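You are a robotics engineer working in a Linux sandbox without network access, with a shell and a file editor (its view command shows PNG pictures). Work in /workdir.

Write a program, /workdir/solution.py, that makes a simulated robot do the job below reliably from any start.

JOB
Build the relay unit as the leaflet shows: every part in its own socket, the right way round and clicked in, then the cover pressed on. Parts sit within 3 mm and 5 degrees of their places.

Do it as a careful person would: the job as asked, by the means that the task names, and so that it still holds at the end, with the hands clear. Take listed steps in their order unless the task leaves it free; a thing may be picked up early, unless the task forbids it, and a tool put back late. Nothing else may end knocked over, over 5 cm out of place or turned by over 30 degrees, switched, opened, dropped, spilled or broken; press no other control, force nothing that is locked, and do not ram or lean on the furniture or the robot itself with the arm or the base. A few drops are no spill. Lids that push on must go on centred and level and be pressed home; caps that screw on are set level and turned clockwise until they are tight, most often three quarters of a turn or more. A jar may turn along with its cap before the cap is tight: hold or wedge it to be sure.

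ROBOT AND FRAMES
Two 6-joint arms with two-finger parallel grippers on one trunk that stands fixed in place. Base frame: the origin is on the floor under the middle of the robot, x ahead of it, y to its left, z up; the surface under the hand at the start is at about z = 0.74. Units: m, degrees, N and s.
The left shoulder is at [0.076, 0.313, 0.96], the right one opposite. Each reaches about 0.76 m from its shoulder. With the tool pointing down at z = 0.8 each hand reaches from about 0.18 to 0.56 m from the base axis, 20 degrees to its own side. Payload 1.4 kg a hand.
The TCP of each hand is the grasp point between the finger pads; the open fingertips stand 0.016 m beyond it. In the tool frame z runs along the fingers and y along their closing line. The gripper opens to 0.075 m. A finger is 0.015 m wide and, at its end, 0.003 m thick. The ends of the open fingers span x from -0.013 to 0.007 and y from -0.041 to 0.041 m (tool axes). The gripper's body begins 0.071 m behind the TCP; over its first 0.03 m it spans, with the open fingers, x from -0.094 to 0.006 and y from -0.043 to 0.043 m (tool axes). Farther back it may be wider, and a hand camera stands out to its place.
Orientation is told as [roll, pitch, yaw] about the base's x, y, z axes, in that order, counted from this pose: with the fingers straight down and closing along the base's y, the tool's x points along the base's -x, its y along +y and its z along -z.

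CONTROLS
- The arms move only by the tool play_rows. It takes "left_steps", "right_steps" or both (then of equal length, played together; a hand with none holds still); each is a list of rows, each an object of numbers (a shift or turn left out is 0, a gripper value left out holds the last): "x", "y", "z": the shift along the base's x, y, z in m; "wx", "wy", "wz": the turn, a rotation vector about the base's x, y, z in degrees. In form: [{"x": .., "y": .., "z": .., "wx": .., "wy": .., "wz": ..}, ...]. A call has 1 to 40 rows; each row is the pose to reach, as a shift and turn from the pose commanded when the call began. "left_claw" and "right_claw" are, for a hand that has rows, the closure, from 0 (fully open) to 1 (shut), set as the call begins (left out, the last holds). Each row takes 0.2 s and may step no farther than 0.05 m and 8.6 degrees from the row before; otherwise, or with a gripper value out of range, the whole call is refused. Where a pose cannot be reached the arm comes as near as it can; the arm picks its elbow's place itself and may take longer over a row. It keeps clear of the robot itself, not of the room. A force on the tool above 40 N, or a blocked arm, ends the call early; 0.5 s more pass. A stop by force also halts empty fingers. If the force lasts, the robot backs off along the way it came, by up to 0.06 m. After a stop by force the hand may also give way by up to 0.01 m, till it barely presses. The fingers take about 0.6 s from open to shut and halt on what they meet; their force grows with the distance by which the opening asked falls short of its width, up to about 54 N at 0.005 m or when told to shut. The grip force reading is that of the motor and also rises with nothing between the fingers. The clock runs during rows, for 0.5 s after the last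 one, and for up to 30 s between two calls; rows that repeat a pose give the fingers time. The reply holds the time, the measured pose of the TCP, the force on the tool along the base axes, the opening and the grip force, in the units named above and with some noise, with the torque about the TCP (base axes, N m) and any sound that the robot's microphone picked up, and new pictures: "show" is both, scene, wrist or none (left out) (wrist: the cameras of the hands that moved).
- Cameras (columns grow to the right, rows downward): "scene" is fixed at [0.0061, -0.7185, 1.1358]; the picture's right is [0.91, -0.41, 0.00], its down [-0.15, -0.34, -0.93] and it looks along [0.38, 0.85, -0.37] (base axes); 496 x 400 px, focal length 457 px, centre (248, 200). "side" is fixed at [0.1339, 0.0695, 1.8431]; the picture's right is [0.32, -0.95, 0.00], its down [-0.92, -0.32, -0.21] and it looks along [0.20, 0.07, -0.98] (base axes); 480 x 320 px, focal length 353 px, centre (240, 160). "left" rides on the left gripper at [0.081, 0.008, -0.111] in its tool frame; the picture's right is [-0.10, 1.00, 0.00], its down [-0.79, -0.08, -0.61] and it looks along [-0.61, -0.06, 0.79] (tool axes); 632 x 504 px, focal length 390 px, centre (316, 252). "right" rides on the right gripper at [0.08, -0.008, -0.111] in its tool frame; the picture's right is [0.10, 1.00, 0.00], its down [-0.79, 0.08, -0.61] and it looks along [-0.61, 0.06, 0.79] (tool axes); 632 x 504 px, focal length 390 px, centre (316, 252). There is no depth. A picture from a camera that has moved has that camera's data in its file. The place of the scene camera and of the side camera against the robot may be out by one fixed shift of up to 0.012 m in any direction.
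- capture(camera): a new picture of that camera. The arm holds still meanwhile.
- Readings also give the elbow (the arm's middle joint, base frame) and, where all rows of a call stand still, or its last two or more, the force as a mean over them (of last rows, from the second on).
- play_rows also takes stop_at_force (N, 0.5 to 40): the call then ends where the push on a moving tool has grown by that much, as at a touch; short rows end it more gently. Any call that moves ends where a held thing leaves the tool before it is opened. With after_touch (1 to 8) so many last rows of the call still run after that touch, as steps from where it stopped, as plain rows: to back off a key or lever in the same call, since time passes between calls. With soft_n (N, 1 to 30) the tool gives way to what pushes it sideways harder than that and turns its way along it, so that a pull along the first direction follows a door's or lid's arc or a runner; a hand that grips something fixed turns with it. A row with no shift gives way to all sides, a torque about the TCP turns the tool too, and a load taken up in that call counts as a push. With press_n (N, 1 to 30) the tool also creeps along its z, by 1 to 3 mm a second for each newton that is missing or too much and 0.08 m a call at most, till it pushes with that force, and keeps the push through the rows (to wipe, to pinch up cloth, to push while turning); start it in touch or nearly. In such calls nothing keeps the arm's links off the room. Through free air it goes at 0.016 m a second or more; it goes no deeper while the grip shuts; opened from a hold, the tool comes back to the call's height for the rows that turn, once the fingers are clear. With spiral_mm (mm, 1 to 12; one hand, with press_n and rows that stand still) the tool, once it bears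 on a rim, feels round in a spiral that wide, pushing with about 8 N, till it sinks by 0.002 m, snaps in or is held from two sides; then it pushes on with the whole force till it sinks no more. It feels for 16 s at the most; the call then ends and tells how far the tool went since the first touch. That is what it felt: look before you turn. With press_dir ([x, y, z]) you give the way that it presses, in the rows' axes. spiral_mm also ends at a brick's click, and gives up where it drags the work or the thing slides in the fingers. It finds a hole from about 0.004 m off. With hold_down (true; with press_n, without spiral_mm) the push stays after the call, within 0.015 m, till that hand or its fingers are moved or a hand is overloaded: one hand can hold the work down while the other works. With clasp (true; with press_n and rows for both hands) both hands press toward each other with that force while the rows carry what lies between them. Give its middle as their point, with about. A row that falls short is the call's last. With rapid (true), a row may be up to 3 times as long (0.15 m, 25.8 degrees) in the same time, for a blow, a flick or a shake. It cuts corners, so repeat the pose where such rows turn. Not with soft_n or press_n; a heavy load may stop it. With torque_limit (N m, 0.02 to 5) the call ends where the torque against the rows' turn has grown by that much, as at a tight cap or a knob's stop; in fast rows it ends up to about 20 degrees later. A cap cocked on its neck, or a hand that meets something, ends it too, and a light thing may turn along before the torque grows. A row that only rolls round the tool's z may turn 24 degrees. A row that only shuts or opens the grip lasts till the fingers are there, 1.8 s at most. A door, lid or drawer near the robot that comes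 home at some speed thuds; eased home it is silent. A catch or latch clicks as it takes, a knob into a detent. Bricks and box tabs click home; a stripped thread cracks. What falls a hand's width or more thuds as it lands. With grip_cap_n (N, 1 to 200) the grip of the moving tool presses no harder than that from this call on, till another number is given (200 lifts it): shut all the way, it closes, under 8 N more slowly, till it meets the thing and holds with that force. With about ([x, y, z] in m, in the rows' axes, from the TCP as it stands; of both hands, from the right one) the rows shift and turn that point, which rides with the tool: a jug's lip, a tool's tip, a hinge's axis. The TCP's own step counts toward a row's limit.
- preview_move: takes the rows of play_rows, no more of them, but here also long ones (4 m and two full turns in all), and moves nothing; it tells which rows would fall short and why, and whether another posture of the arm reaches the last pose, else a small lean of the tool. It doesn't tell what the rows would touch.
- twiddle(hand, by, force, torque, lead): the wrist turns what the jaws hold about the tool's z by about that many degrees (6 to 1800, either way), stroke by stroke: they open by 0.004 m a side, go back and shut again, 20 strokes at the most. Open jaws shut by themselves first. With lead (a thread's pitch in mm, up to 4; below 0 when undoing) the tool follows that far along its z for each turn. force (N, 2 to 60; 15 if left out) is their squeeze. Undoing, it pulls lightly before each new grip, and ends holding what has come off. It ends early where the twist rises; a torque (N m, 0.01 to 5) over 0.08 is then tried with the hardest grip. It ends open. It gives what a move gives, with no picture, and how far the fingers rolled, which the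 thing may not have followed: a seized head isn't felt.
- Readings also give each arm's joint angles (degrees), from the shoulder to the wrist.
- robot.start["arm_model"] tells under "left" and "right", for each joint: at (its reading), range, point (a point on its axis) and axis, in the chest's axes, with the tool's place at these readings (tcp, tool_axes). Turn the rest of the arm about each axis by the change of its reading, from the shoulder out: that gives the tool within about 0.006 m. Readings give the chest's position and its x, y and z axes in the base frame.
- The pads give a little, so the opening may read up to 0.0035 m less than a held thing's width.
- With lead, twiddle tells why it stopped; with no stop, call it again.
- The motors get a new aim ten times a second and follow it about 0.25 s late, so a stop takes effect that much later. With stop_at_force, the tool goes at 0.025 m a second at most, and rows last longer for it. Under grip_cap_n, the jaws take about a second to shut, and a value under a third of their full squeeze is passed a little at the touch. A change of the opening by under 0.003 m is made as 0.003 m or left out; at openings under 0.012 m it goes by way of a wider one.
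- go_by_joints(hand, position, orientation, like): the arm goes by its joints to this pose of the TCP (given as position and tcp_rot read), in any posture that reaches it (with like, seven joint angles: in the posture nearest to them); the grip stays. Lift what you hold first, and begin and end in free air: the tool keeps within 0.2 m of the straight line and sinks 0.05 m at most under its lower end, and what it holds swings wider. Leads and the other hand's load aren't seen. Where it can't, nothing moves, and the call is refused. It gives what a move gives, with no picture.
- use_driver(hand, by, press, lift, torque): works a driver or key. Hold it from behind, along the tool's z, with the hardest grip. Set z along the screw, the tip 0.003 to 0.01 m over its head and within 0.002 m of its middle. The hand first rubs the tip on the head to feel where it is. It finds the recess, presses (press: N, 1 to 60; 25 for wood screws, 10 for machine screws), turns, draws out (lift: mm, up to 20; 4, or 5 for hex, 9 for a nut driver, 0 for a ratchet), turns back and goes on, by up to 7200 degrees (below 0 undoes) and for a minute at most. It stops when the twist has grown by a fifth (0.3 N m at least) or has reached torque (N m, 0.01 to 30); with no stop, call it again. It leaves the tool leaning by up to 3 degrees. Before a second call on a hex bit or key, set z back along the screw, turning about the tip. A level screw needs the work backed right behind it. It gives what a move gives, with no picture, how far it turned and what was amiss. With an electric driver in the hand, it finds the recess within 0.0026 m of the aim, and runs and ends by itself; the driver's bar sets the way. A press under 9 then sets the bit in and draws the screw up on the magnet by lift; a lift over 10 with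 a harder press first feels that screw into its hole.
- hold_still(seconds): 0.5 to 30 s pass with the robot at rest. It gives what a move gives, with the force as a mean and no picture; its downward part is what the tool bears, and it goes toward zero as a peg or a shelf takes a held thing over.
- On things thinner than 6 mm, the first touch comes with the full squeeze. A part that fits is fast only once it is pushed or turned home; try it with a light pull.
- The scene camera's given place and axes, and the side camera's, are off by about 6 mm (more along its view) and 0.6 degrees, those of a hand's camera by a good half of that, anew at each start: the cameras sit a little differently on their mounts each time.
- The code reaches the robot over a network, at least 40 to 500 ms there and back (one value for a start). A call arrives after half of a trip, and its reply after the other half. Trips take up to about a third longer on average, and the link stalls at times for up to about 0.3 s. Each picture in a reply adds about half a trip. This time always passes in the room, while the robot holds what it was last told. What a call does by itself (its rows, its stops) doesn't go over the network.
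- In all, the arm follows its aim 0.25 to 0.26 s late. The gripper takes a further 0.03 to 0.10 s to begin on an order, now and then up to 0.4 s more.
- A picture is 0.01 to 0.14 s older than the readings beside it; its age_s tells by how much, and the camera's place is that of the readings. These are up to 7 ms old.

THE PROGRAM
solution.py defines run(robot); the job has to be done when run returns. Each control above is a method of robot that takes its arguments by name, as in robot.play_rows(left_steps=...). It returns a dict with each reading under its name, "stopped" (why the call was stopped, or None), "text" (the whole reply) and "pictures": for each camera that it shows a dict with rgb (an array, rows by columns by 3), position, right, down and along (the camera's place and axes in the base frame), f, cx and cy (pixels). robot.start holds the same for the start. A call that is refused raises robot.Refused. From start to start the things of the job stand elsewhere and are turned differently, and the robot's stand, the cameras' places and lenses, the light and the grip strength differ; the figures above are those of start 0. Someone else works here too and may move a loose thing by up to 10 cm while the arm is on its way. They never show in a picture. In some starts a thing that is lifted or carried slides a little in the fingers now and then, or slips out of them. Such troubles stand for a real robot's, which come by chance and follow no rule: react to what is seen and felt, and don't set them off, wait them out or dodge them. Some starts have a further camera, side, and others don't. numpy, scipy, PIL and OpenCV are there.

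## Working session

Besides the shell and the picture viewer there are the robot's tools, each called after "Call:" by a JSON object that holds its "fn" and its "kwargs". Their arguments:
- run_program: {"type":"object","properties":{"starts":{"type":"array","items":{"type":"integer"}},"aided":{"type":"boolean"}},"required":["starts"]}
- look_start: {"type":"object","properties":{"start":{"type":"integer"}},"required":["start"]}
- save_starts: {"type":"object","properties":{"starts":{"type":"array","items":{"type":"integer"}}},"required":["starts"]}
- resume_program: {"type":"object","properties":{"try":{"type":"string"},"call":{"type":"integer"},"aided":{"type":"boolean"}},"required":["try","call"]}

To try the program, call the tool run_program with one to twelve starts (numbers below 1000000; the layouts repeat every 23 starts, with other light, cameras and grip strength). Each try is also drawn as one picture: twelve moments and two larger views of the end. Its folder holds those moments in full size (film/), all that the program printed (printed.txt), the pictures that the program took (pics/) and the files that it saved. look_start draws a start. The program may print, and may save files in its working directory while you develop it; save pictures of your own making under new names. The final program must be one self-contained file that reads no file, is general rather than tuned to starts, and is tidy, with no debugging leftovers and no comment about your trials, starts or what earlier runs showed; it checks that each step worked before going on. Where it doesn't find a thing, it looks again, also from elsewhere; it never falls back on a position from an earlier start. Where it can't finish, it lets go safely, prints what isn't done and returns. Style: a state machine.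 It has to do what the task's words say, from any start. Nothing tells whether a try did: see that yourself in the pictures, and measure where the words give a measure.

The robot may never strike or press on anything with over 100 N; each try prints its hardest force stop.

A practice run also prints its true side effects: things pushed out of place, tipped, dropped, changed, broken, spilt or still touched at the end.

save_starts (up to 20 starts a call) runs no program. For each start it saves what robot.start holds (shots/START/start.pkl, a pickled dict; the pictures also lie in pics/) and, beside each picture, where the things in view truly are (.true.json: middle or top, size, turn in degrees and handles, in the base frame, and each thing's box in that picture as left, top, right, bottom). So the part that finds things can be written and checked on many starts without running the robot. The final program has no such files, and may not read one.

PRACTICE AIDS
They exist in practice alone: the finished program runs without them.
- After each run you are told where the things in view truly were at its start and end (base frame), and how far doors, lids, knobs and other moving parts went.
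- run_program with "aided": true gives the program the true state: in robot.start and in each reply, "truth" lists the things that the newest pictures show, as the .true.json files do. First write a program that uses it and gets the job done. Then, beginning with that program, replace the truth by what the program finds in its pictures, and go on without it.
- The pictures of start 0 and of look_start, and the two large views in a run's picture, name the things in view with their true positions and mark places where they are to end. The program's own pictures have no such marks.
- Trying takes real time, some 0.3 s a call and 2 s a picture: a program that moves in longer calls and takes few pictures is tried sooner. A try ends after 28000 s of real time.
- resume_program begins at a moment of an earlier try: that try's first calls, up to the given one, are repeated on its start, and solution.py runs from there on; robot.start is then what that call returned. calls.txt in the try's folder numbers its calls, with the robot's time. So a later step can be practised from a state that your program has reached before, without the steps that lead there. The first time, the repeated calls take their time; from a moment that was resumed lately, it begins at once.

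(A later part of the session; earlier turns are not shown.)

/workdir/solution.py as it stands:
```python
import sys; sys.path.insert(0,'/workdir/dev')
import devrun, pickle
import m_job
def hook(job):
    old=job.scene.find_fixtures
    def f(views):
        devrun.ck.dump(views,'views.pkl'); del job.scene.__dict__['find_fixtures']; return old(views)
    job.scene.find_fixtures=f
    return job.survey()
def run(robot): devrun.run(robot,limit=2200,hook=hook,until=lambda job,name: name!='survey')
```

```bash
cd /workdir; ls runs | tail -30; ls runs/062_start285/ck | tail -20; cat dev/res.sh; cat src/m_job.py
```

```text
062_start269
062_start271
062_start273
062_start275
062_start277
062_start280
062_start285
062_start286
062_start288
062_start296
062_start306
063_start288
064_start285
065_start288
066_start312
066_start313
066_start314
066_start315
066_start316
066_start317
066_start318
066_start319
066_start320
066_start321
066_start322
066_start323
067_start313
068_start313
068_start314
068_start321
894_insert.pkl
902_push.pkl
905_release.pkl
908_choose.pkl
908_inspect.pkl
914_pick.pkl
91_choose.pkl
91_inspect.pkl
925_hold.pkl
926_hand_over.pkl
947_hold.pkl
948_insert.pkl
94_pick.pkl
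956_push.pkl
959_release.pkl
962_choose.pkl
962_inspect.pkl
967_pick.pkl
981_hold.pkl
982_hand_over.pkl
#!/bin/bash
# res.sh RUN_startS call state [until-expr]
cat > /workdir/solution.py <<P
import sys; sys.path.insert(0,'/workdir/dev')
import devrun
def run(robot): devrun.run(robot,resume='/workdir/runs/$1/ck/$2_$3.pkl',limit=2400,until=lambda job,name: ${4:-False})
P
ls /workdir/runs/$1/ck/$2_$3.pkl
from l_hand import *

# ----------------------------------------------------------------------------- the job

BOARD_SEAT, COVER_SEAT = shift(z=23.8), shift(z=0.2)
PATIENCE = 150
# How far beyond its seat, as the camera sees it, a thing is aimed after each push that fails.
BIASES = (0.0, 0.0, 1.5, -1.5, 3.0, -3.0)
# Direction from the shoulder, reach, height over the bench and outward lean of the hand for each survey picture.
SURVEY = [(25, 260, 220, 0), (-5, 260, 220, 0), (-45, 260, 220, 0), (-30, 420, 190, 8), (-5, 420, 190, 8),
          (15, 420, 190, 8), (10, 260, 220, 0)]


class Step:
    """One line of the leaflet: a kind of thing and its seat, which for the board is in the nest and else on the board."""

    def __init__(self, kind, place):
        self.kind, self.place = kind, place
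        self.failures, self.poor_eyes, self.bias = [], [], np.zeros(3)
        self.troubles = self.fumbles = self.misses = self.set_downs = self.detours = self.searches = 0


def leaflet_steps():
    return ([Step(BOARD, BOARD_SEAT)]
            + [Step(RELAYS[colour], shift(x, 0, 1.2)) for colour, x in zip(RELAY_COLOURS, COLUMNS)]
            + [Step(FUSES[colour], shift(x, 39, 1.2)) for colour, x in zip(FUSE_COLOURS, COLUMNS)]
            + [Step(BLOCK, shift(x, -42, 1.2)) for x in COLUMNS]
            + [Step(SINK, shift(0, -41, 1.2)), Step(RADIO, shift(0, 39, 1.2)), Step(COVER, COVER_SEAT)])


class Job:
    """A state machine: each state is a method that returns the next one."""

    def __init__(self, robot):
        self.scene = Scene()
        self.rig = Hands(robot, self.scene)
        self.arms = self.rig.arms
        self.steps, self.patience = leaflet_steps(), PATIENCE
        self.seated, self.leaning, self.checked, self.rightings = [], [], False, 0
        self.base = self.thing = self.plan = self.origin = None

    def work(self):
        state = self.survey
        while state and self.patience > -20:
            self.patience -= 1
            try:
                state = state()
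            except (Trouble, ValueError, IndexError, cv2.error) as trouble:
                print(f"{state.__name__}: {trouble}")
                state = self.recover
        undone = [step.kind.name for step in [step for step, _ in self.leaning] + self.steps]
        print("Not done: " + ", ".join(undone) if undone else "The relay unit is built.")

    # ---- helpers

    @property
    def step(self):
        return self.steps[0]

    @property
    def seat(self):
        return moved(self.base.pose @ self.step.place, self.step.bias)

    @property
    def holder(self):
        return next((arm for arm in self.arms.values() if arm.held), None)

    def misfit(self, thing):
        """How far a thing's foot is beside its seat at the worst corner, and how high over it."""
        corners = np.array([(x, y, 0) for x in (-1, 1) for y in (-1, 1)]) * (thing.kind.shape.high - thing.kind.shape.low) / 2
        misses = [carry(inverse(self.seat @ twin) @ thing.pose, corners) - corners for twin in thing.kind.twins]
        return min((np.abs(miss[:, :2]).max(), miss[:, 2].mean()) for miss in misses)

    def candidates(self):
        return [thing for thing in self.scene.things if thing.kind is self.step.kind]

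    def planner(self, thing, care=1.0):
        return Planner(self.scene, self.arms, thing, self.base.pose @ self.step.place, self.step, care)

    def plan_for(self, thing):
        """The plan for a thing where it lies; if there is none, one with narrower margins after the pick."""
        picks = self.planner(thing).picks(thing.pose)
        plans = (self.planner(thing, care).plan(picks) for care in (1.0, 0.6, 0.3))
        return next((plan for plan in plans if plan.arm), Plan())

    def shun(self, arm, grasp):
        """Note that a grasp did not get the thing to its seat."""
        self.step.failures += [(arm.name, self.seat @ twin @ grasp.pose) for twin in self.thing.kind.twins]

    def fit_base(self, view):
        self.rig.fit_thing(self.base, view, 2.0, 0.5, 0.65)
        if self.step.kind is not BOARD:
            self.scene.fixtures["nest"].pose = self.base.pose @ inverse(BOARD_SEAT)

    def sight_seat(self, arm):
        """Find the held thing and its seat in one picture; the board hides its seat from the hand that holds it."""
        view = self.rig.look(arm)
        self.rig.fit_held(arm, view, 0.7, 2.0)
        self.fit_base(self.rig.side_view(arm, self.thing) if self.step.kind is BOARD else view)

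    def lift(self, arm, by):
        goal = arm.within_reach(moved(arm.tool, by))
        for _ in range(3):
            self.rig.line(arm, goal, 7)
            say("lifted", arm.tool[:3, 3] - goal[:3, 3])  # dev
            if apart(arm.tool, goal)[0] < 11:
                break

    # ---- states

    def survey(self):
        """Look the bench over with both hands, each time from a little elsewhere."""
        views, aside = [], 5 * self.step.searches
        self.step.searches += 1
        for arm in (self.arms["right"], self.arms["left"]):
            self.rig.set_opening(arm, 0)
            for azimuth, reach, height, tilt in SURVEY:
                foot = shift(*shoulder(arm.name)[:2], TABLE + height - aside) @ spin(2, (azimuth + aside) * SIDE[arm.name])
                self.rig.travel(arm, foot @ shift(reach) @ spin(1, 180 - tilt))
                views.append(self.rig.look(arm))
        for hand in [hand for hand in SIDE if not self.scene.find_nest(views, hand)]:
            if "nest" in self.scene.fixtures:
                views.append(self.rig.view_of(self.scene.fixtures["nest"].middle, 300, hands=[hand]))
            if not self.scene.find_nest(views, hand):
                raise Trouble(f"the {hand} hand did not find the nest")
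        if not self.scene.find_fixtures(views):
            raise Trouble("the leaflet was not found")
        self.scene.find_board(views)
        self.scene.find_cover(views)
        for radius, view in itertools.product((250, 450), sorted(views, key=lambda view: view.pose[2, 3])):
            self.scene.find_parts(view, view.pose[:3, 3], radius, False)
        self.base = self.scene.fixtures["nest"]
        return self.choose

    def choose(self):
        if not self.steps or self.patience < 0:
            return self.finish
        if self.step.kind is COVER and not self.checked:
            return self.check
        things = self.candidates()
        if not things:
            return self.search

        def effort(thing):
            return min(self.plan_for(thing).cost, 30) + 30 * (thing.kind.small and thing.mistakable)

        self.thing = min(things, key=effort) if len(things) > 1 else things[0]
        return self.inspect

    def inspect(self):
        """Look at the chosen thing from near by, until it is clear how it lies."""
        thing, kind, scene = self.thing, self.thing.kind, self.scene
        try:
            view = self.rig.view_of(thing.middle, 170 if kind.small else 280, self.step.poor_eyes[-3:])
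        finally:
            for other in scene.things:
                if other is thing or (other.kind.small and other.kind.colour == kind.colour
                                      and np.linalg.norm(other.middle - thing.middle) < 20):
                    scene.forget(other)
        if kind is COVER:
            self.thing = scene.find_cover([view], max(0.72, 0.83 - 0.03 * len(self.step.poor_eyes)))
            if self.thing is None:
                self.step.poor_eyes.append(view.pose[:3, 3])
                return self.choose
            scene.rest(self.thing, view)
            return self.pick if np.linalg.norm(self.thing.middle - thing.middle) < 20 else self.inspect
        if kind is BOARD:
            self.rig.fit_thing(thing, view, 4, 3)
            scene.rest(thing, view)
            scene.things.append(thing)
            return self.pick
        for tray in scene.trays_near(thing.middle):
            if not scene.follow_tray(tray, view):
                scene.find_tray(tray, self.rig.view_of(tray.middle, 340))
        scene.find_parts(view, thing.middle, 25, True)
        found = [part for part in scene.things if np.linalg.norm(part.middle - thing.middle) < 25 and part.kind is kind]
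        if not found:
            self.step.poor_eyes.append(view.pose[:3, 3])
            found = scene.confirm(thing, view)
        scene.refresh(view)
        if not found:
            return self.choose
        self.thing = part = min(found, key=lambda part: np.linalg.norm(part.middle - thing.middle))
        eyes = [view.pose[:3, 3]]
        trace("first", view, part.kind.shape, part.pose, part.lead, part.guesses[0].quality)  # dev
        say("first", part.lead, part.guesses[0].quality, part.pose[2, :3], part.middle)  # dev
        while len(eyes) < 4 and (part.lead < 200 or part.guesses[0].quality < 0.8):
            view = self.rig.view_of(part.middle, 170, eyes)
            eyes.append(view.pose[:3, 3])
            scene.review(part, view)
            trace("review", view, part.kind.shape, part.pose, part.lead, part.guesses[0].quality)  # dev
            say("review", part.lead, part.guesses[0].quality, part.pose[2, :3])  # dev
        if not part.plausible or part.kind is not kind:
            return self.choose
        return self.pick if kind is self.step.kind else self.drag

    def pick(self):
        thing, rig, planner = self.thing, self.rig, self.planner(self.thing)
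        plan, twist, lying = self.plan_for(thing), np.eye(4), None
        if plan.cost > planner.detour_cost():
            rough = planner.rough_pick(thing.pose)
            if plan.cost > rough.cost:
                plan, twist, lying = rough, inverse(thing.pose) @ rough.pose, thing.pose
        if not plan.arm or (thing.kind.small and self.step.fumbles > 1):
            return self.drag
        arm, grasp = plan.arm, plan.grasp
        goal = thing.pose @ twist @ grasp.pose
        back = way_out(goal)
        say("plan", arm.name, plan.state, plan.cost, "tilt", 180 - slant(goal), "grasp", grasp.cost, grasp.width, apart(twist, np.eye(4))[1])  # dev

        def locate():
            view = rig.look(arm)
            rig.fit_thing(thing, view, (2, 2, 1), (1.5, 1.5, 3))
            self.scene.rest(thing, view)
            return thing.pose @ twist @ grasp.pose

        rig.set_opening(arm, planner.pick_costs(arm, thing.pose @ twist, grasp[None], lying)[1][0])
        height = 14 if thing.kind.small else 24
        rig.travel(arm, moved(goal, (height + 16) * back))
        goal = rig.close_in(arm, locate(), locate, back, height, 1.0)
        low = gripper_points(goal[None], arm.opening)[0, :, 2].min() - carry(thing.pose, thing.kind.skin)[:, 2].min()
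        touch_down = 2.5 * (low < 1.5)
        rig.line(arm, shift(z=-touch_down) @ goal, 3, 0.0 if touch_down else 0.8)
        for _ in range(2):
            say("down", carry(arm.tool, TIP) - carry(goal, TIP), touch_down)  # dev
            miss = np.linalg.norm(carry(arm.tool, TIP) - carry(goal, TIP))
            if miss > 8:
                self.step.fumbles += 1
                raise Trouble(f"the fingers did not get down to the {thing.kind.name}")
            if touch_down or miss < 1.6:
                break
            rig.approach(arm, goal, back)
        self.plan, self.origin = plan, thing.pose @ twist
        thing.pose = self.origin
        self.step.fumbles += 1
        rig.take(arm, thing, grasp, 4.5)
        self.step.misses = self.step.fumbles = 0
        self.lift(arm, 30 * back)
        return self.hold

    def drag(self):
        """Rake a part that can't be taken where it lies, or that the fingers missed twice, to a better place.

        If that is hard, a neighbour that is much easier to rake goes first.
        """
        thing, rig = self.thing, self.rig
        plan = self.planner(thing).drag(thing.pose) if thing.kind.small else Rake()
        if plan.cost > 5 and thing.kind is self.step.kind:
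            gaps = {other: np.linalg.norm(other.middle - thing.middle) for other in self.scene.things if other is not thing}
            for other in sorted(gaps, key=gaps.get):
                if other.kind.small and gaps[other] < 150 and self.planner(other).drag(other.pose).cost + 5 < plan.cost:
                    self.thing = other
                    return self.inspect
        self.step.fumbles = 0
        if not plan.arm:
            self.patience -= PATIENCE // 15
            raise Trouble(f"there is no way to take the {thing.kind.name}")
        arm, goal, pull = plan.arm, plan.pose, plan.pull
        offset = goal[:3, 3] - thing.middle
        above = UP * (carry(thing.pose, thing.kind.skin)[:, 2].max() + 6 - carry(goal, TIP)[2])
        say("drag", arm.name, "tilt", 180 - slant(goal), pull, carry(goal, TIP) - thing.middle, arm.angles(goal), plan.opening, plan.cost)  # dev

        def locate():
            view = rig.look(arm)
            rig.fit_thing(thing, view, (2, 2, 1), (1.5, 1.5, 3))
            self.scene.rest(thing, view)
            return frame(goal[:3, :3], thing.middle + offset)

        rig.set_opening(arm, plan.opening)
        rig.travel(arm, moved(goal, above + 18 * UP))
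        start = locate()
        for _ in range(2):
            rig.line(arm, moved(start, above), 4, 0.8)
        rig.line(arm, start, 4, 0.0)
        self.step.failures.append((arm.name, start))
        rig.rake(arm, start, pull, 1.5 if above[2] > 10 else 3.0)
        say("dragged", arm.force, carry(arm.tool, TIP) - carry(start, TIP))  # dev
        self.scene.hints.append((thing.kind.colour, thing.middle))
        thing.pose = moved(thing.pose, 0.8 * (carry(arm.tool, TIP) - carry(start, TIP)) * (1, 1, 0))
        self.lift(arm, 35 * UP)
        return self.choose

    def hold(self):
        """See how the thing sits in the fingers, and decide what to do with it."""
        arm, thing, planner = self.holder, self.thing, self.planner(self.thing, 0.2)
        quality = self.rig.fit_held(arm, self.rig.look(arm), 2.0, 6.0)
        enough = 100 - 50 * self.step.detours - 25 * self.step.set_downs
        if thing.kind.small and (quality < 0.55 or arm.opening > arm.grasp.width + 0.7 or thing.lead < enough):
            return self.put_aside
        handed_over = self.plan.arm not in (arm, None)
        self.plan = planner.plan([(arm, arm.grasp[None], np.zeros(1))])
        if handed_over and self.plan.state != "insert":
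            self.shun(arm, arm.grasp)
        say("plan", arm.name, self.plan.state, self.plan.cost, planner.least_cost())  # dev
        if not self.plan.arm or self.patience < 0 or self.plan.cost > planner.detour_cost():
            return self.put_aside
        return {"insert": self.insert, "hand over": self.hand_over, "set down": self.set_down}[self.plan.state]

    def hand_over(self):
        """Pass the thing to the other hand; a part that the other hand can't take is laid down, to be looked at anew."""
        thing, rig, plan = self.thing, self.rig, self.plan
        giver, taker, offset = plan.arm, rig.other(plan.arm), np.eye(4)

        def locate():
            nonlocal offset
            offset = rig.fit_meeting(giver, taker, offset)
            thing.pose = inverse(offset) @ thing.pose
            return thing.pose @ plan.taker.pose

        rig.travel(giver, plan.pose @ giver.grasp.pose)
        goal = thing.pose @ plan.taker.pose
        back = -goal[:3, 2]
        rig.set_opening(taker, plan.taker.opened(9))
        rig.travel(taker, moved(goal, 50 * back))
        waiting = taker.tool
        try:
            goal = locate()
            for height in (22, 0):
                goal = rig.close_in(taker, goal, locate, back, height, 1.0)
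                if np.linalg.norm(carry(goal, TIP) + height * back - carry(taker.tool, TIP)) > 5:
                    raise Trouble("the hands did not meet")
            rig.take(taker, thing, plan.taker, 0.2)
        except Trouble as trouble:
            say("TROUBLE", rig.robot.n, "meeting", trouble)  # dev
            self.shun(taker, plan.taker)
            rig.set_opening(taker, plan.taker.opened(9))
            rig.line(taker, waiting, 8)
            if not thing.kind.small or giver.emptied:
                raise
            print(f"hand_over: {trouble}")
            return self.put_aside
        self.step.misses = 0
        rig.let_go(giver, 8)
        rig.line(giver, giver.tool @ shift(z=-50), 8)
        rig.travel(giver, giver.home)
        return self.hold

    def set_down(self):
        rig, plan, arm = self.rig, self.plan, self.plan.arm
        back = way_out(plan.pose @ arm.grasp.pose)
        self.step.set_downs += 1
        rig.travel(arm, moved(plan.pose @ arm.grasp.pose, 30 * UP))
        rig.fit_held(arm, rig.look(arm), 1.0, 3.0)
        rig.approach(arm, moved(plan.pose @ arm.grasp.pose, 10 * UP), UP)
        rig.line(arm, moved(plan.pose @ arm.grasp.pose, -3 * UP), 3, 0.0)
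        rig.let_go(arm, 14)
        self.lift(arm, 35 * back)
        return self.choose

    def insert(self):
        """Lower the held thing onto its seat, until it stands in the middle of it."""
        thing, rig, arm, kind = self.thing, self.rig, self.plan.arm, self.thing.kind
        twin = min(kind.twins, key=lambda twin: apart(self.seat @ twin, self.plan.pose)[1])

        def locate():
            self.sight_seat(arm)
            return self.seat @ twin @ arm.grasp.pose

        self.checked = False
        rig.travel(arm, moved(self.seat @ twin @ arm.grasp.pose, kind.hover * UP))
        sight = unit((thing.middle - (arm.tool @ inverse(arm.mount))[:3, 3]) * (1, 1, 0))
        self.step.bias = BIASES[self.step.misses % len(BIASES)] * sight
        if kind is BOARD:
            rig.view_of(self.seat[:3, 3], 230)
        goal = locate()
        for attempt in range(5):
            goal = rig.close_in(arm, goal, locate, UP, kind.depth + 6, 0.6)
            rig.line(arm, moved(goal, -2 * UP), 3, 0.0)
            goal = locate()
            beside, height = self.misfit(thing)
            say("lowered", step_to(self.seat @ twin, thing.pose) / STEP_UNITS, beside, arm.force, rig.clicks)  # dev
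            tolerance = (0.9 if kind.small else 2.0) + 0.2 * attempt
            if rig.clicks or beside < tolerance + 2 * (height < kind.depth - 2.5):
                return self.push
        raise Trouble(f"the {kind.name} did not find its seat")

    def push(self):
        """Press the thing in, lightly at first and harder only if it has found its way."""
        thing, rig, arm, step = self.thing, self.rig, self.plan.arm, self.step
        rig.lean(arm, thing.pose[:3, 3], 9)
        self.sight_seat(arm)
        beside, height = self.misfit(thing)
        say("leant", step_to(self.seat, thing.pose) / STEP_UNITS, arm.force)  # dev
        found = beside < 4 and height < thing.kind.catch + 2.7
        for newtons in (17, 23, 29):
            if found and thing.kind is not BOARD and (not rig.clicks or thing.kind is COVER):
                rig.lean(arm, thing.pose[:3, 3], newtons)
                say("pushed", newtons, arm.force, rig.clicks)  # dev
        if rig.clicks or (found and thing.kind is BOARD):
            return self.release
        rig.lean(arm, thing.pose[:3, 3], 0)
        step.misses += 1
        if step.misses % 2 == 0:
            raise Trouble(f"the {thing.kind.name} did not go in")
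        self.lift(arm, (thing.kind.hover - 5) * UP)
        return self.hold

    def release(self):
        """Let go of the seated thing, which is now a piece of the unit; the board, which doesn't click, is looked at."""
        thing, rig, arm = self.thing, self.rig, self.plan.arm
        rig.clicks = 0
        rig.lean(arm, thing.pose[:3, 3], 0)
        rig.let_go(arm, 6)
        if thing.kind is BOARD:
            self.lift(arm, 30 * UP)
            view = rig.side_view(arm, thing)
            self.fit_base(view)
            ray = unit(thing.middle - view.pose[:3, 3])
            self.step.bias = np.clip((thing.pose - self.base.pose @ BOARD_SEAT)[:3, 3] @ ray, -3, 3) * ray
            say("seated", step_to(self.seat, thing.pose) / STEP_UNITS)  # dev
            if max(self.misfit(thing)) > 2.2 or apart(self.seat, thing.pose)[1] > 2:
                raise Trouble("the board does not lie in the nest")
            self.base = thing
        else:
            self.base.kind = self.base.kind.joined(thing.kind, self.step.place)
            self.scene.things.remove(thing)
            self.seated.append(self.step)
        self.steps, self.patience = self.steps[1:], PATIENCE
        self.scene.expect([step.kind for step in self.steps])
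        if thing.kind is BOARD:
            return self.resurvey
        self.lift(arm, 42 * UP)
        return self.choose

    def check(self):
        """Before the cover goes on, look at each half of the unit until each part was seen upright or twice leaning."""
        leans, eyes, self.checked = {step: [] for step in self.seated}, [], True
        for side in (-1, 1) * 3:
            doubtful = [step for step, poses in leans.items() if len(poses) < 2 and side * step.place[0, 3] >= 0]
            if not doubtful:
                continue
            view = self.rig.view_of(carry(self.base.pose, (50 * side, 0, 15)), 230, eyes)
            eyes.append(view.pose[:3, 3])
            self.fit_base(view)
            for step in doubtful:
                others = [(other.kind.shape, self.base.pose @ other.place) for other in self.seated if other is not step]
                seat, top = self.base.pose @ step.place, step.kind.shape.high * UP
                pose = self.rig.fit_seated(step.kind, seat, view, others + [(BOARD.shape, self.base.pose)])
                if pose is None:
                    continue
                leans[step].append(pose)
                if apart(pose, seat)[1] < 5 or np.linalg.norm(carry(pose, top) - carry(seat, top)) < 2:
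                    del leans[step]
        self.leaning = [(step, poses[-1]) for step, poses in leans.items() if poses]
        return self.straighten if self.leaning and self.rightings < 4 else self.choose

    def straighten(self):
        """Grip a part that leans in its socket, which sets it upright, and press it in again."""
        rig, (step, pose) = self.rig, self.leaning[self.rightings % len(self.leaning)]
        self.checked, self.rightings = False, self.rightings + 1
        planner = Planner(self.scene, self.arms, Thing(step.kind, pose), self.base.pose @ step.place, step, 0.6)
        cost, arm, grasp, opening = planner.righting(pose)
        say("righting", step.kind.name, cost, arm.name, grasp.width, opening)  # dev
        if cost == np.inf:
            raise Trouble(f"there is no way to grip the leaning {step.kind.name}")

        def locate():
            self.fit_base(rig.look(arm))
            return self.base.pose @ step.place @ grasp.pose

        rig.set_opening(arm, opening)
        rig.travel(arm, moved(planner.seat @ grasp.pose, 40 * UP))
        rig.line(arm, rig.close_in(arm, locate(), locate, UP, 24, 1.0), 3, 0.8)
        rig.set_opening(arm, 0)
        for newtons in (9, 17, 23, 0):
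            rig.lean(arm, planner.seat[:3, 3], newtons)
            say("pushed", newtons, arm.force, rig.clicks, arm.opening)  # dev
        rig.set_opening(arm, grasp.opened(6))
        self.lift(arm, 42 * UP)
        return self.choose

    def resurvey(self):
        """Look at what the board has hidden: its rest, and any part beside it."""
        if "rest" in self.scene.fixtures:
            view = self.rig.view_of(self.scene.fixtures["rest"].middle, 340)
            self.scene.find_tray(self.scene.fixtures["rest"], view)
            self.scene.refresh(view)
        return self.choose

    def search(self):
        """Look for the present step's thing: where it was last, at hints and parts of its colour, and all over the mat."""
        kind, scene, step = self.step.kind, self.scene, self.step
        last = scene.last_seen.get(kind.colour or kind, scene.fixtures["nest"].middle)
        alike = [thing for thing in scene.things if kind.small and thing.kind.colour == kind.colour]
        grid = [np.array((x, y, TABLE)) for x in range(290 - 65 * (step.searches % 2), 800, 130)
                for y in range(-480 - 45 * (step.searches % 4), 601, 180) if scene.on_mat((x, y)) > -30]
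        spots = [last, last] + [thing.middle for thing in alike] + sorted(grid, key=lambda spot: np.linalg.norm(spot - last))
        views, followed = [], []
        while spots:
            hint = scene.hint(kind.colour) if views and len(followed) < 12 else None
            if hint is not None and sum(np.linalg.norm(hint - old) < 40 for old in followed) < 3:
                followed.append(hint)
                spots.insert(0, hint)
            spot = np.r_[spots.pop(0)[:2], TABLE]
            try:
                views.append(self.rig.view_of(spot, 230 if kind.small else 330, [view.pose[:3, 3] for view in views[-2:]]))
            except Trouble:
                continue
            for thing in [thing for thing in alike if np.linalg.norm(thing.middle - spot) < 30]:
                scene.forget(thing)
            if kind.small:
                scene.find_parts(views[-1], spot, 110, True)
            else:
                (scene.find_board if kind is BOARD else scene.find_cover)(views[-3:])
            scene.refresh(views[-1])
            if self.candidates():
                return self.choose
        step.searches += 1
        self.patience -= PATIENCE // 4
        raise Trouble(f"no {kind.name} is in sight")

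    def recover(self):
        """Get the hands clear after a trouble, and go on from what they hold."""
        rig = self.rig
        if self.holder and rig.clicks:
            return self.release
        for arm in self.arms.values():
            if arm.held and arm.emptied:
                self.scene.forget(arm.held)
                arm.held = None
            if not arm.held and arm.shut and arm.opening > 0.6:
                rig.set_opening(arm, min(OPEN, arm.opening + 10))
            rise = max(35, arm.held.kind.hover if arm.held else 0)
            if arm.tool[2, 3] < TABLE + 55 + rise:
                if self.steps:
                    self.step.failures.append((arm.name, arm.tool))
                rig.lean(arm, arm.tool[:3, 3], 0)
                self.lift(arm, rise * UP + (15 * (arm.tool[0, 3] < 350), 0, 0))
        if self.holder:
            self.step.troubles += 1
            return self.hold if self.step.troubles % 3 else self.put_aside
        if self.base is None:
            self.patience -= PATIENCE // 3
            return self.survey if self.patience > 0 else self.finish
        return self.choose

    def put_aside(self):
        """Lay the held thing down: a part on a free spot, however it sits in the fingers, a big thing where it was."""
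        rig, thing, arm = self.rig, self.thing, self.holder
        if not thing.kind.small:
            self.plan = Plan(0, arm, arm.grasp, "set down", self.origin)
            return self.set_down
        goal = self.planner(thing).aside(arm, (0, 50, -50)[self.step.detours % 3])
        self.step.detours += 1
        rig.travel(arm, moved(goal, 55 * UP))
        rig.line(arm, moved(goal, -6 * UP), 5, 0.0)
        rig.let_go(arm, 20)
        self.lift(arm, 45 * UP)
        self.scene.forget(thing)
        return self.choose

    def finish(self):
        for arm in self.arms.values():
            self.rig.travel(arm, arm.home)


def run(robot):
    Job(robot).work()
```

```bash
cd /workdir; ls runs/062_*/ck/*_check.pkl; dev/res.sh 062_start285 1314 check; cat solution.py
```

```text
runs/062_start267/ck/1056_check.pkl
runs/062_start269/ck/903_check.pkl
runs/062_start271/ck/1034_check.pkl
runs/062_start273/ck/1045_check.pkl
runs/062_start275/ck/1210_check.pkl
runs/062_start277/ck/802_check.pkl
runs/062_start280/ck/974_check.pkl
runs/062_start285/ck/1314_check.pkl
runs/062_start286/ck/1000_check.pkl
runs/062_start288/ck/1068_check.pkl
runs/062_start296/ck/1086_check.pkl
runs/062_start306/ck/1276_check.pkl
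/workdir/runs/062_start285/ck/1314_check.pkl
import sys; sys.path.insert(0,'/workdir/dev')
import devrun
def run(robot): devrun.run(robot,resume='/workdir/runs/062_start285/ck/1314_check.pkl',limit=2400,until=lambda job,name: False)
```

Call:
{"fn": "resume_program", "kwargs": {"try": "062_start285", "call": 1314, "aided": true}}

```text
start 285: the program ran to its end; ended at 2690 s after 54 calls; force stops 0; side effects: ru cover is still touched; picture: runs/069_start285/film.png
truly, at the start (base frame, m): relay board middle [0.36, 0.32, 0.766], turned 175.0 degrees; orange relay middle [0.756, 0.422, 0.746], turned 103.0 degrees; red fuse middle [0.747, -0.31, 0.742], turned 60.0 degrees; terminal block middle [0.357, -0.067, 0.747], turned 33.0 degrees; blue relay middle [0.612, 0.296, 0.754], turned 166.0 degrees; yellow fuse middle [0.396, -0.13, 0.742], turned 127.0 degrees; terminal block middle [0.545, -0.253, 0.755], turned 90.0 degrees; blue relay middle [0.639, 0.219, 0.754], turned -158.0 degrees; blue fuse middle [0.702, -0.244, 0.742], turned 72.0 degrees; terminal block middle [0.673, -0.348, 0.747], turned 169.0 degrees; orange relay middle [0.516, 0.323, 0.751], turned 161.0 degrees; green fuse middle [0.534, -0.173, 0.75], turned -134.0 degrees; terminal block middle [0.521, -0.095, 0.748], turned 170.0 degrees; radio module middle [0.687, 0.337, 0.748], turned -170.0 degrees; heat sink middle [0.362, 0.15, 0.75], turned 163.0 degrees; clear cover middle [0.383, -0.301, 0.763], turned -79.0 degrees
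truly, at the end (base frame, m): relay board middle [0.718, 0.308, 0.759], turned -65.0 degrees; orange relay middle [0.748, 0.243, 0.761], turned -65.0 degrees; terminal block middle [0.31, -0.058, 0.747], turned -169.0 degrees; blue relay middle [0.701, 0.345, 0.767], turned -65.0 degrees; terminal block middle [0.663, 0.328, 0.763], turned -66.0 degrees; blue relay middle [0.736, 0.271, 0.763], turned -65.0 degrees; terminal block middle [0.418, 0.009, 0.749], turned 42.0 degrees; orange relay middle [0.688, 0.374, 0.769], turned -65.0 degrees; terminal block middle [0.697, 0.254, 0.759], turned -66.0 degrees; radio module middle [0.535, 0.095, 0.762], turned 88.0 degrees; heat sink middle [0.681, 0.291, 0.761], turned -156.0 degrees; clear cover middle [0.529, 0.048, 0.844], turned 90.0 degrees; relay unit housing middle [0.533, 0.05, 0.76], turned -90.0 degrees; relay holder middle [0.596, 0.315, 0.746], turned -90.0 degrees; leaflet middle [0.852, 0.016, 0.873], turned -85.0 degrees; board rest middle [0.39, 0.341, 0.748], turned -92.0 degrees
calls 1368 troubles 9 left 1 74s
```

View /workdir/runs/069_start285/film.png

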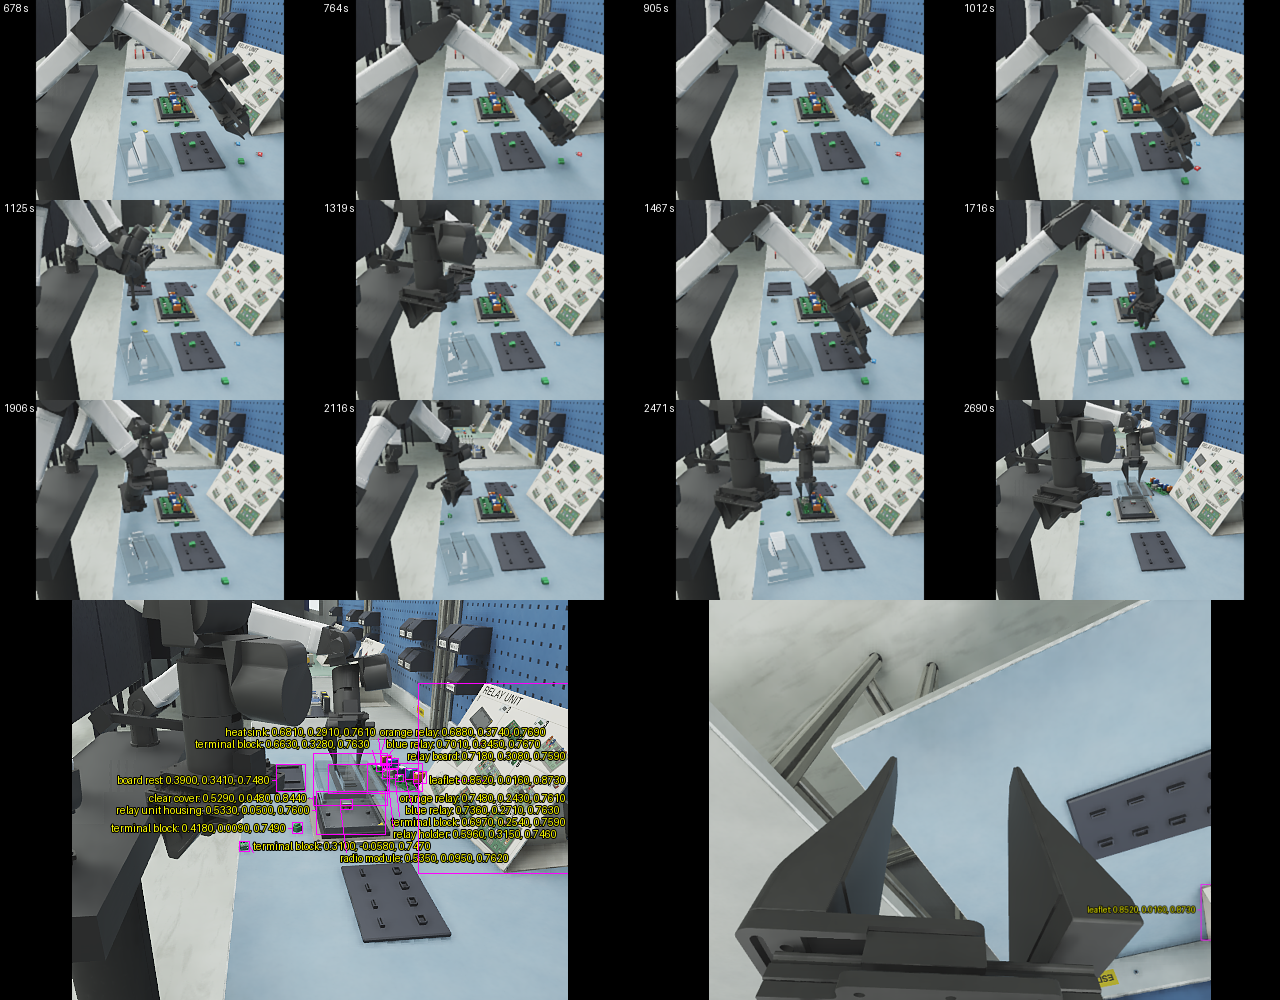

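```bash
cd /workdir; cat runs/069_start285/printed.txt | head -40; cut -c1-200 runs/069_start285/log.txt | head -60
```

```text
calls 1368 troubles 9 left 1 74s
[1314] 0s check cover
    thing unit 0.32 [-5.   0.2 -0.7  0.3 -0.2  0.2]
TROUBLE 1316 check the unit is not where it was
[1316] 2s recover cover
[1316] 2s choose cover
[1316] 2s inspect cover
    cover 0.91 238 [ 384.2 -299.8  741.7]
[1319] 5s pick cover
    plan right hand over 6.54 tilt 45.00 grasp 0.42 45.60 0.00
    thing cover 0.81 [ 3.1  0.   4.5  1.4 -2.2  0.3]
    thing cover 0.79 [-1.4 -1.  -3.3 -1.3  3.3 -0.7]
    close in 24 [ 0.2 -0.4 -4.8] 1.45 2.58
    thing cover 0.78 [-1.8  1.   0.6  1.3  2.4 -0.2]
    close in 24 [ 0.6 -1.5 -0.5] 1.33 2.71
    thing cover 0.78 [ 0.1 -1.1 -0.6 -1.2 -0.7  0.1]
    close in 24 [ 0.5 -0.7  0.4] 0.94 1.28
    down [ 0.3 -1.5  0.1] 0.00
    gripped 44.70 of 45.60 off [ 1.1 -0.   1.  -0.1  0.1 -0.3]
    lifted [-1.7 -0.7 -9.8]
[1331] 14s hold cover
    held 0.80 [ 0.1  0.2 -0.4  0.2  0.4 -0.1]
    plan right hand over 5.20 2.47
[1332] 15s hand_over cover
    meet l False 197 0.68 [-1.1  1.2 -6.5]
    meet r False 0 0.00 [0. 0. 0.]
    meet r True 357 0.83 [-0.5 -0.7  0.5]
    meet l True 230 0.84 [-0.2 -0.2 -2.5]
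    meet l False 199 0.59 [ 2.2 -0.5  5.2]
    meet r False 32 0.92 [-0.9 -0.9  0.1]
    meet r True 357 0.84 [-0.2  0.5 -1.8]
    meet l True 210 0.83 [-0.2 -2.7 -2. ]
    close in 22 [ 4.5  0.8 -3.1] 3.12 0.47
    meet l False 198 0.62 [-0.6  0.6 -3.2]
    meet r False 55 0.92 [-0.2 -1.8  1.8]
    meet r True 357 0.83 [-0.2  0.8 -2. ]
    meet l True 187 0.74 [ 0.3 -0.3 -1.6]
    close in 22 [ 0.2 -0.5  0.5] 0.71 0.21
    meet l False 157 0.63 [-0.1  1.6 -5.6]
    meet r False 173 0.89 [ 0.1 -1.7  0.4]
    meet r True 354 0.85 [-0.2  1.  -2.1]
    meet l True 189 0.75 [-0.  -1.3 -2. ]
    close in 0 [-0.2  0.8  0.1] 0.62 0.30
    gripped 44.90 of 45.60 off [-0.6 -0.2  0.6 -0.2 -0.1 -0.2]
[1350] 38s hold cover
    held 0.74 [-0.9  0.1  1.6 -0.3 -0.8  0.3]
    plan left insert 2.53 2.47
[1351] 39s insert cover
    held 0.78 [-0.  -0.1  0.4  0.4  0.1 -0. ]
    thing unit 0.15 [-0.9  2.1 -0.8  0.2  0.2 -0.3]
TROUBLE 1353 insert the unit is not where it was
[1353] 43s recover cover
[1353] 43s hold cover
    held 0.78 [-0.  0.  0. -0. -0. -0.]
    plan left insert 2.53 2.47
[1354] 44s insert cover
    held 0.79 [-0.1 -0.   0.  -0.   0.1  0.1]
    thing unit 0.16 [ 1.3  1.7 -2.4  0.2  0.5 -0.3]
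TROUBLE 1356 insert the unit is not where it was
[1356] 46s recover cover
[1356] 46s hold cover
```

```bash
cd /workdir; python dev/build.py && cp solution.py dev/built_v6.py && rm -rf old/src_070 && cp -r src old/src_070 && python -c "import solution" && wc -l solution.py && grep -n "say(\|trace(\|# dev" solution.py | head
```

```text
/workdir/solution.py 3223 lines; longest 134
3222 solution.py
```

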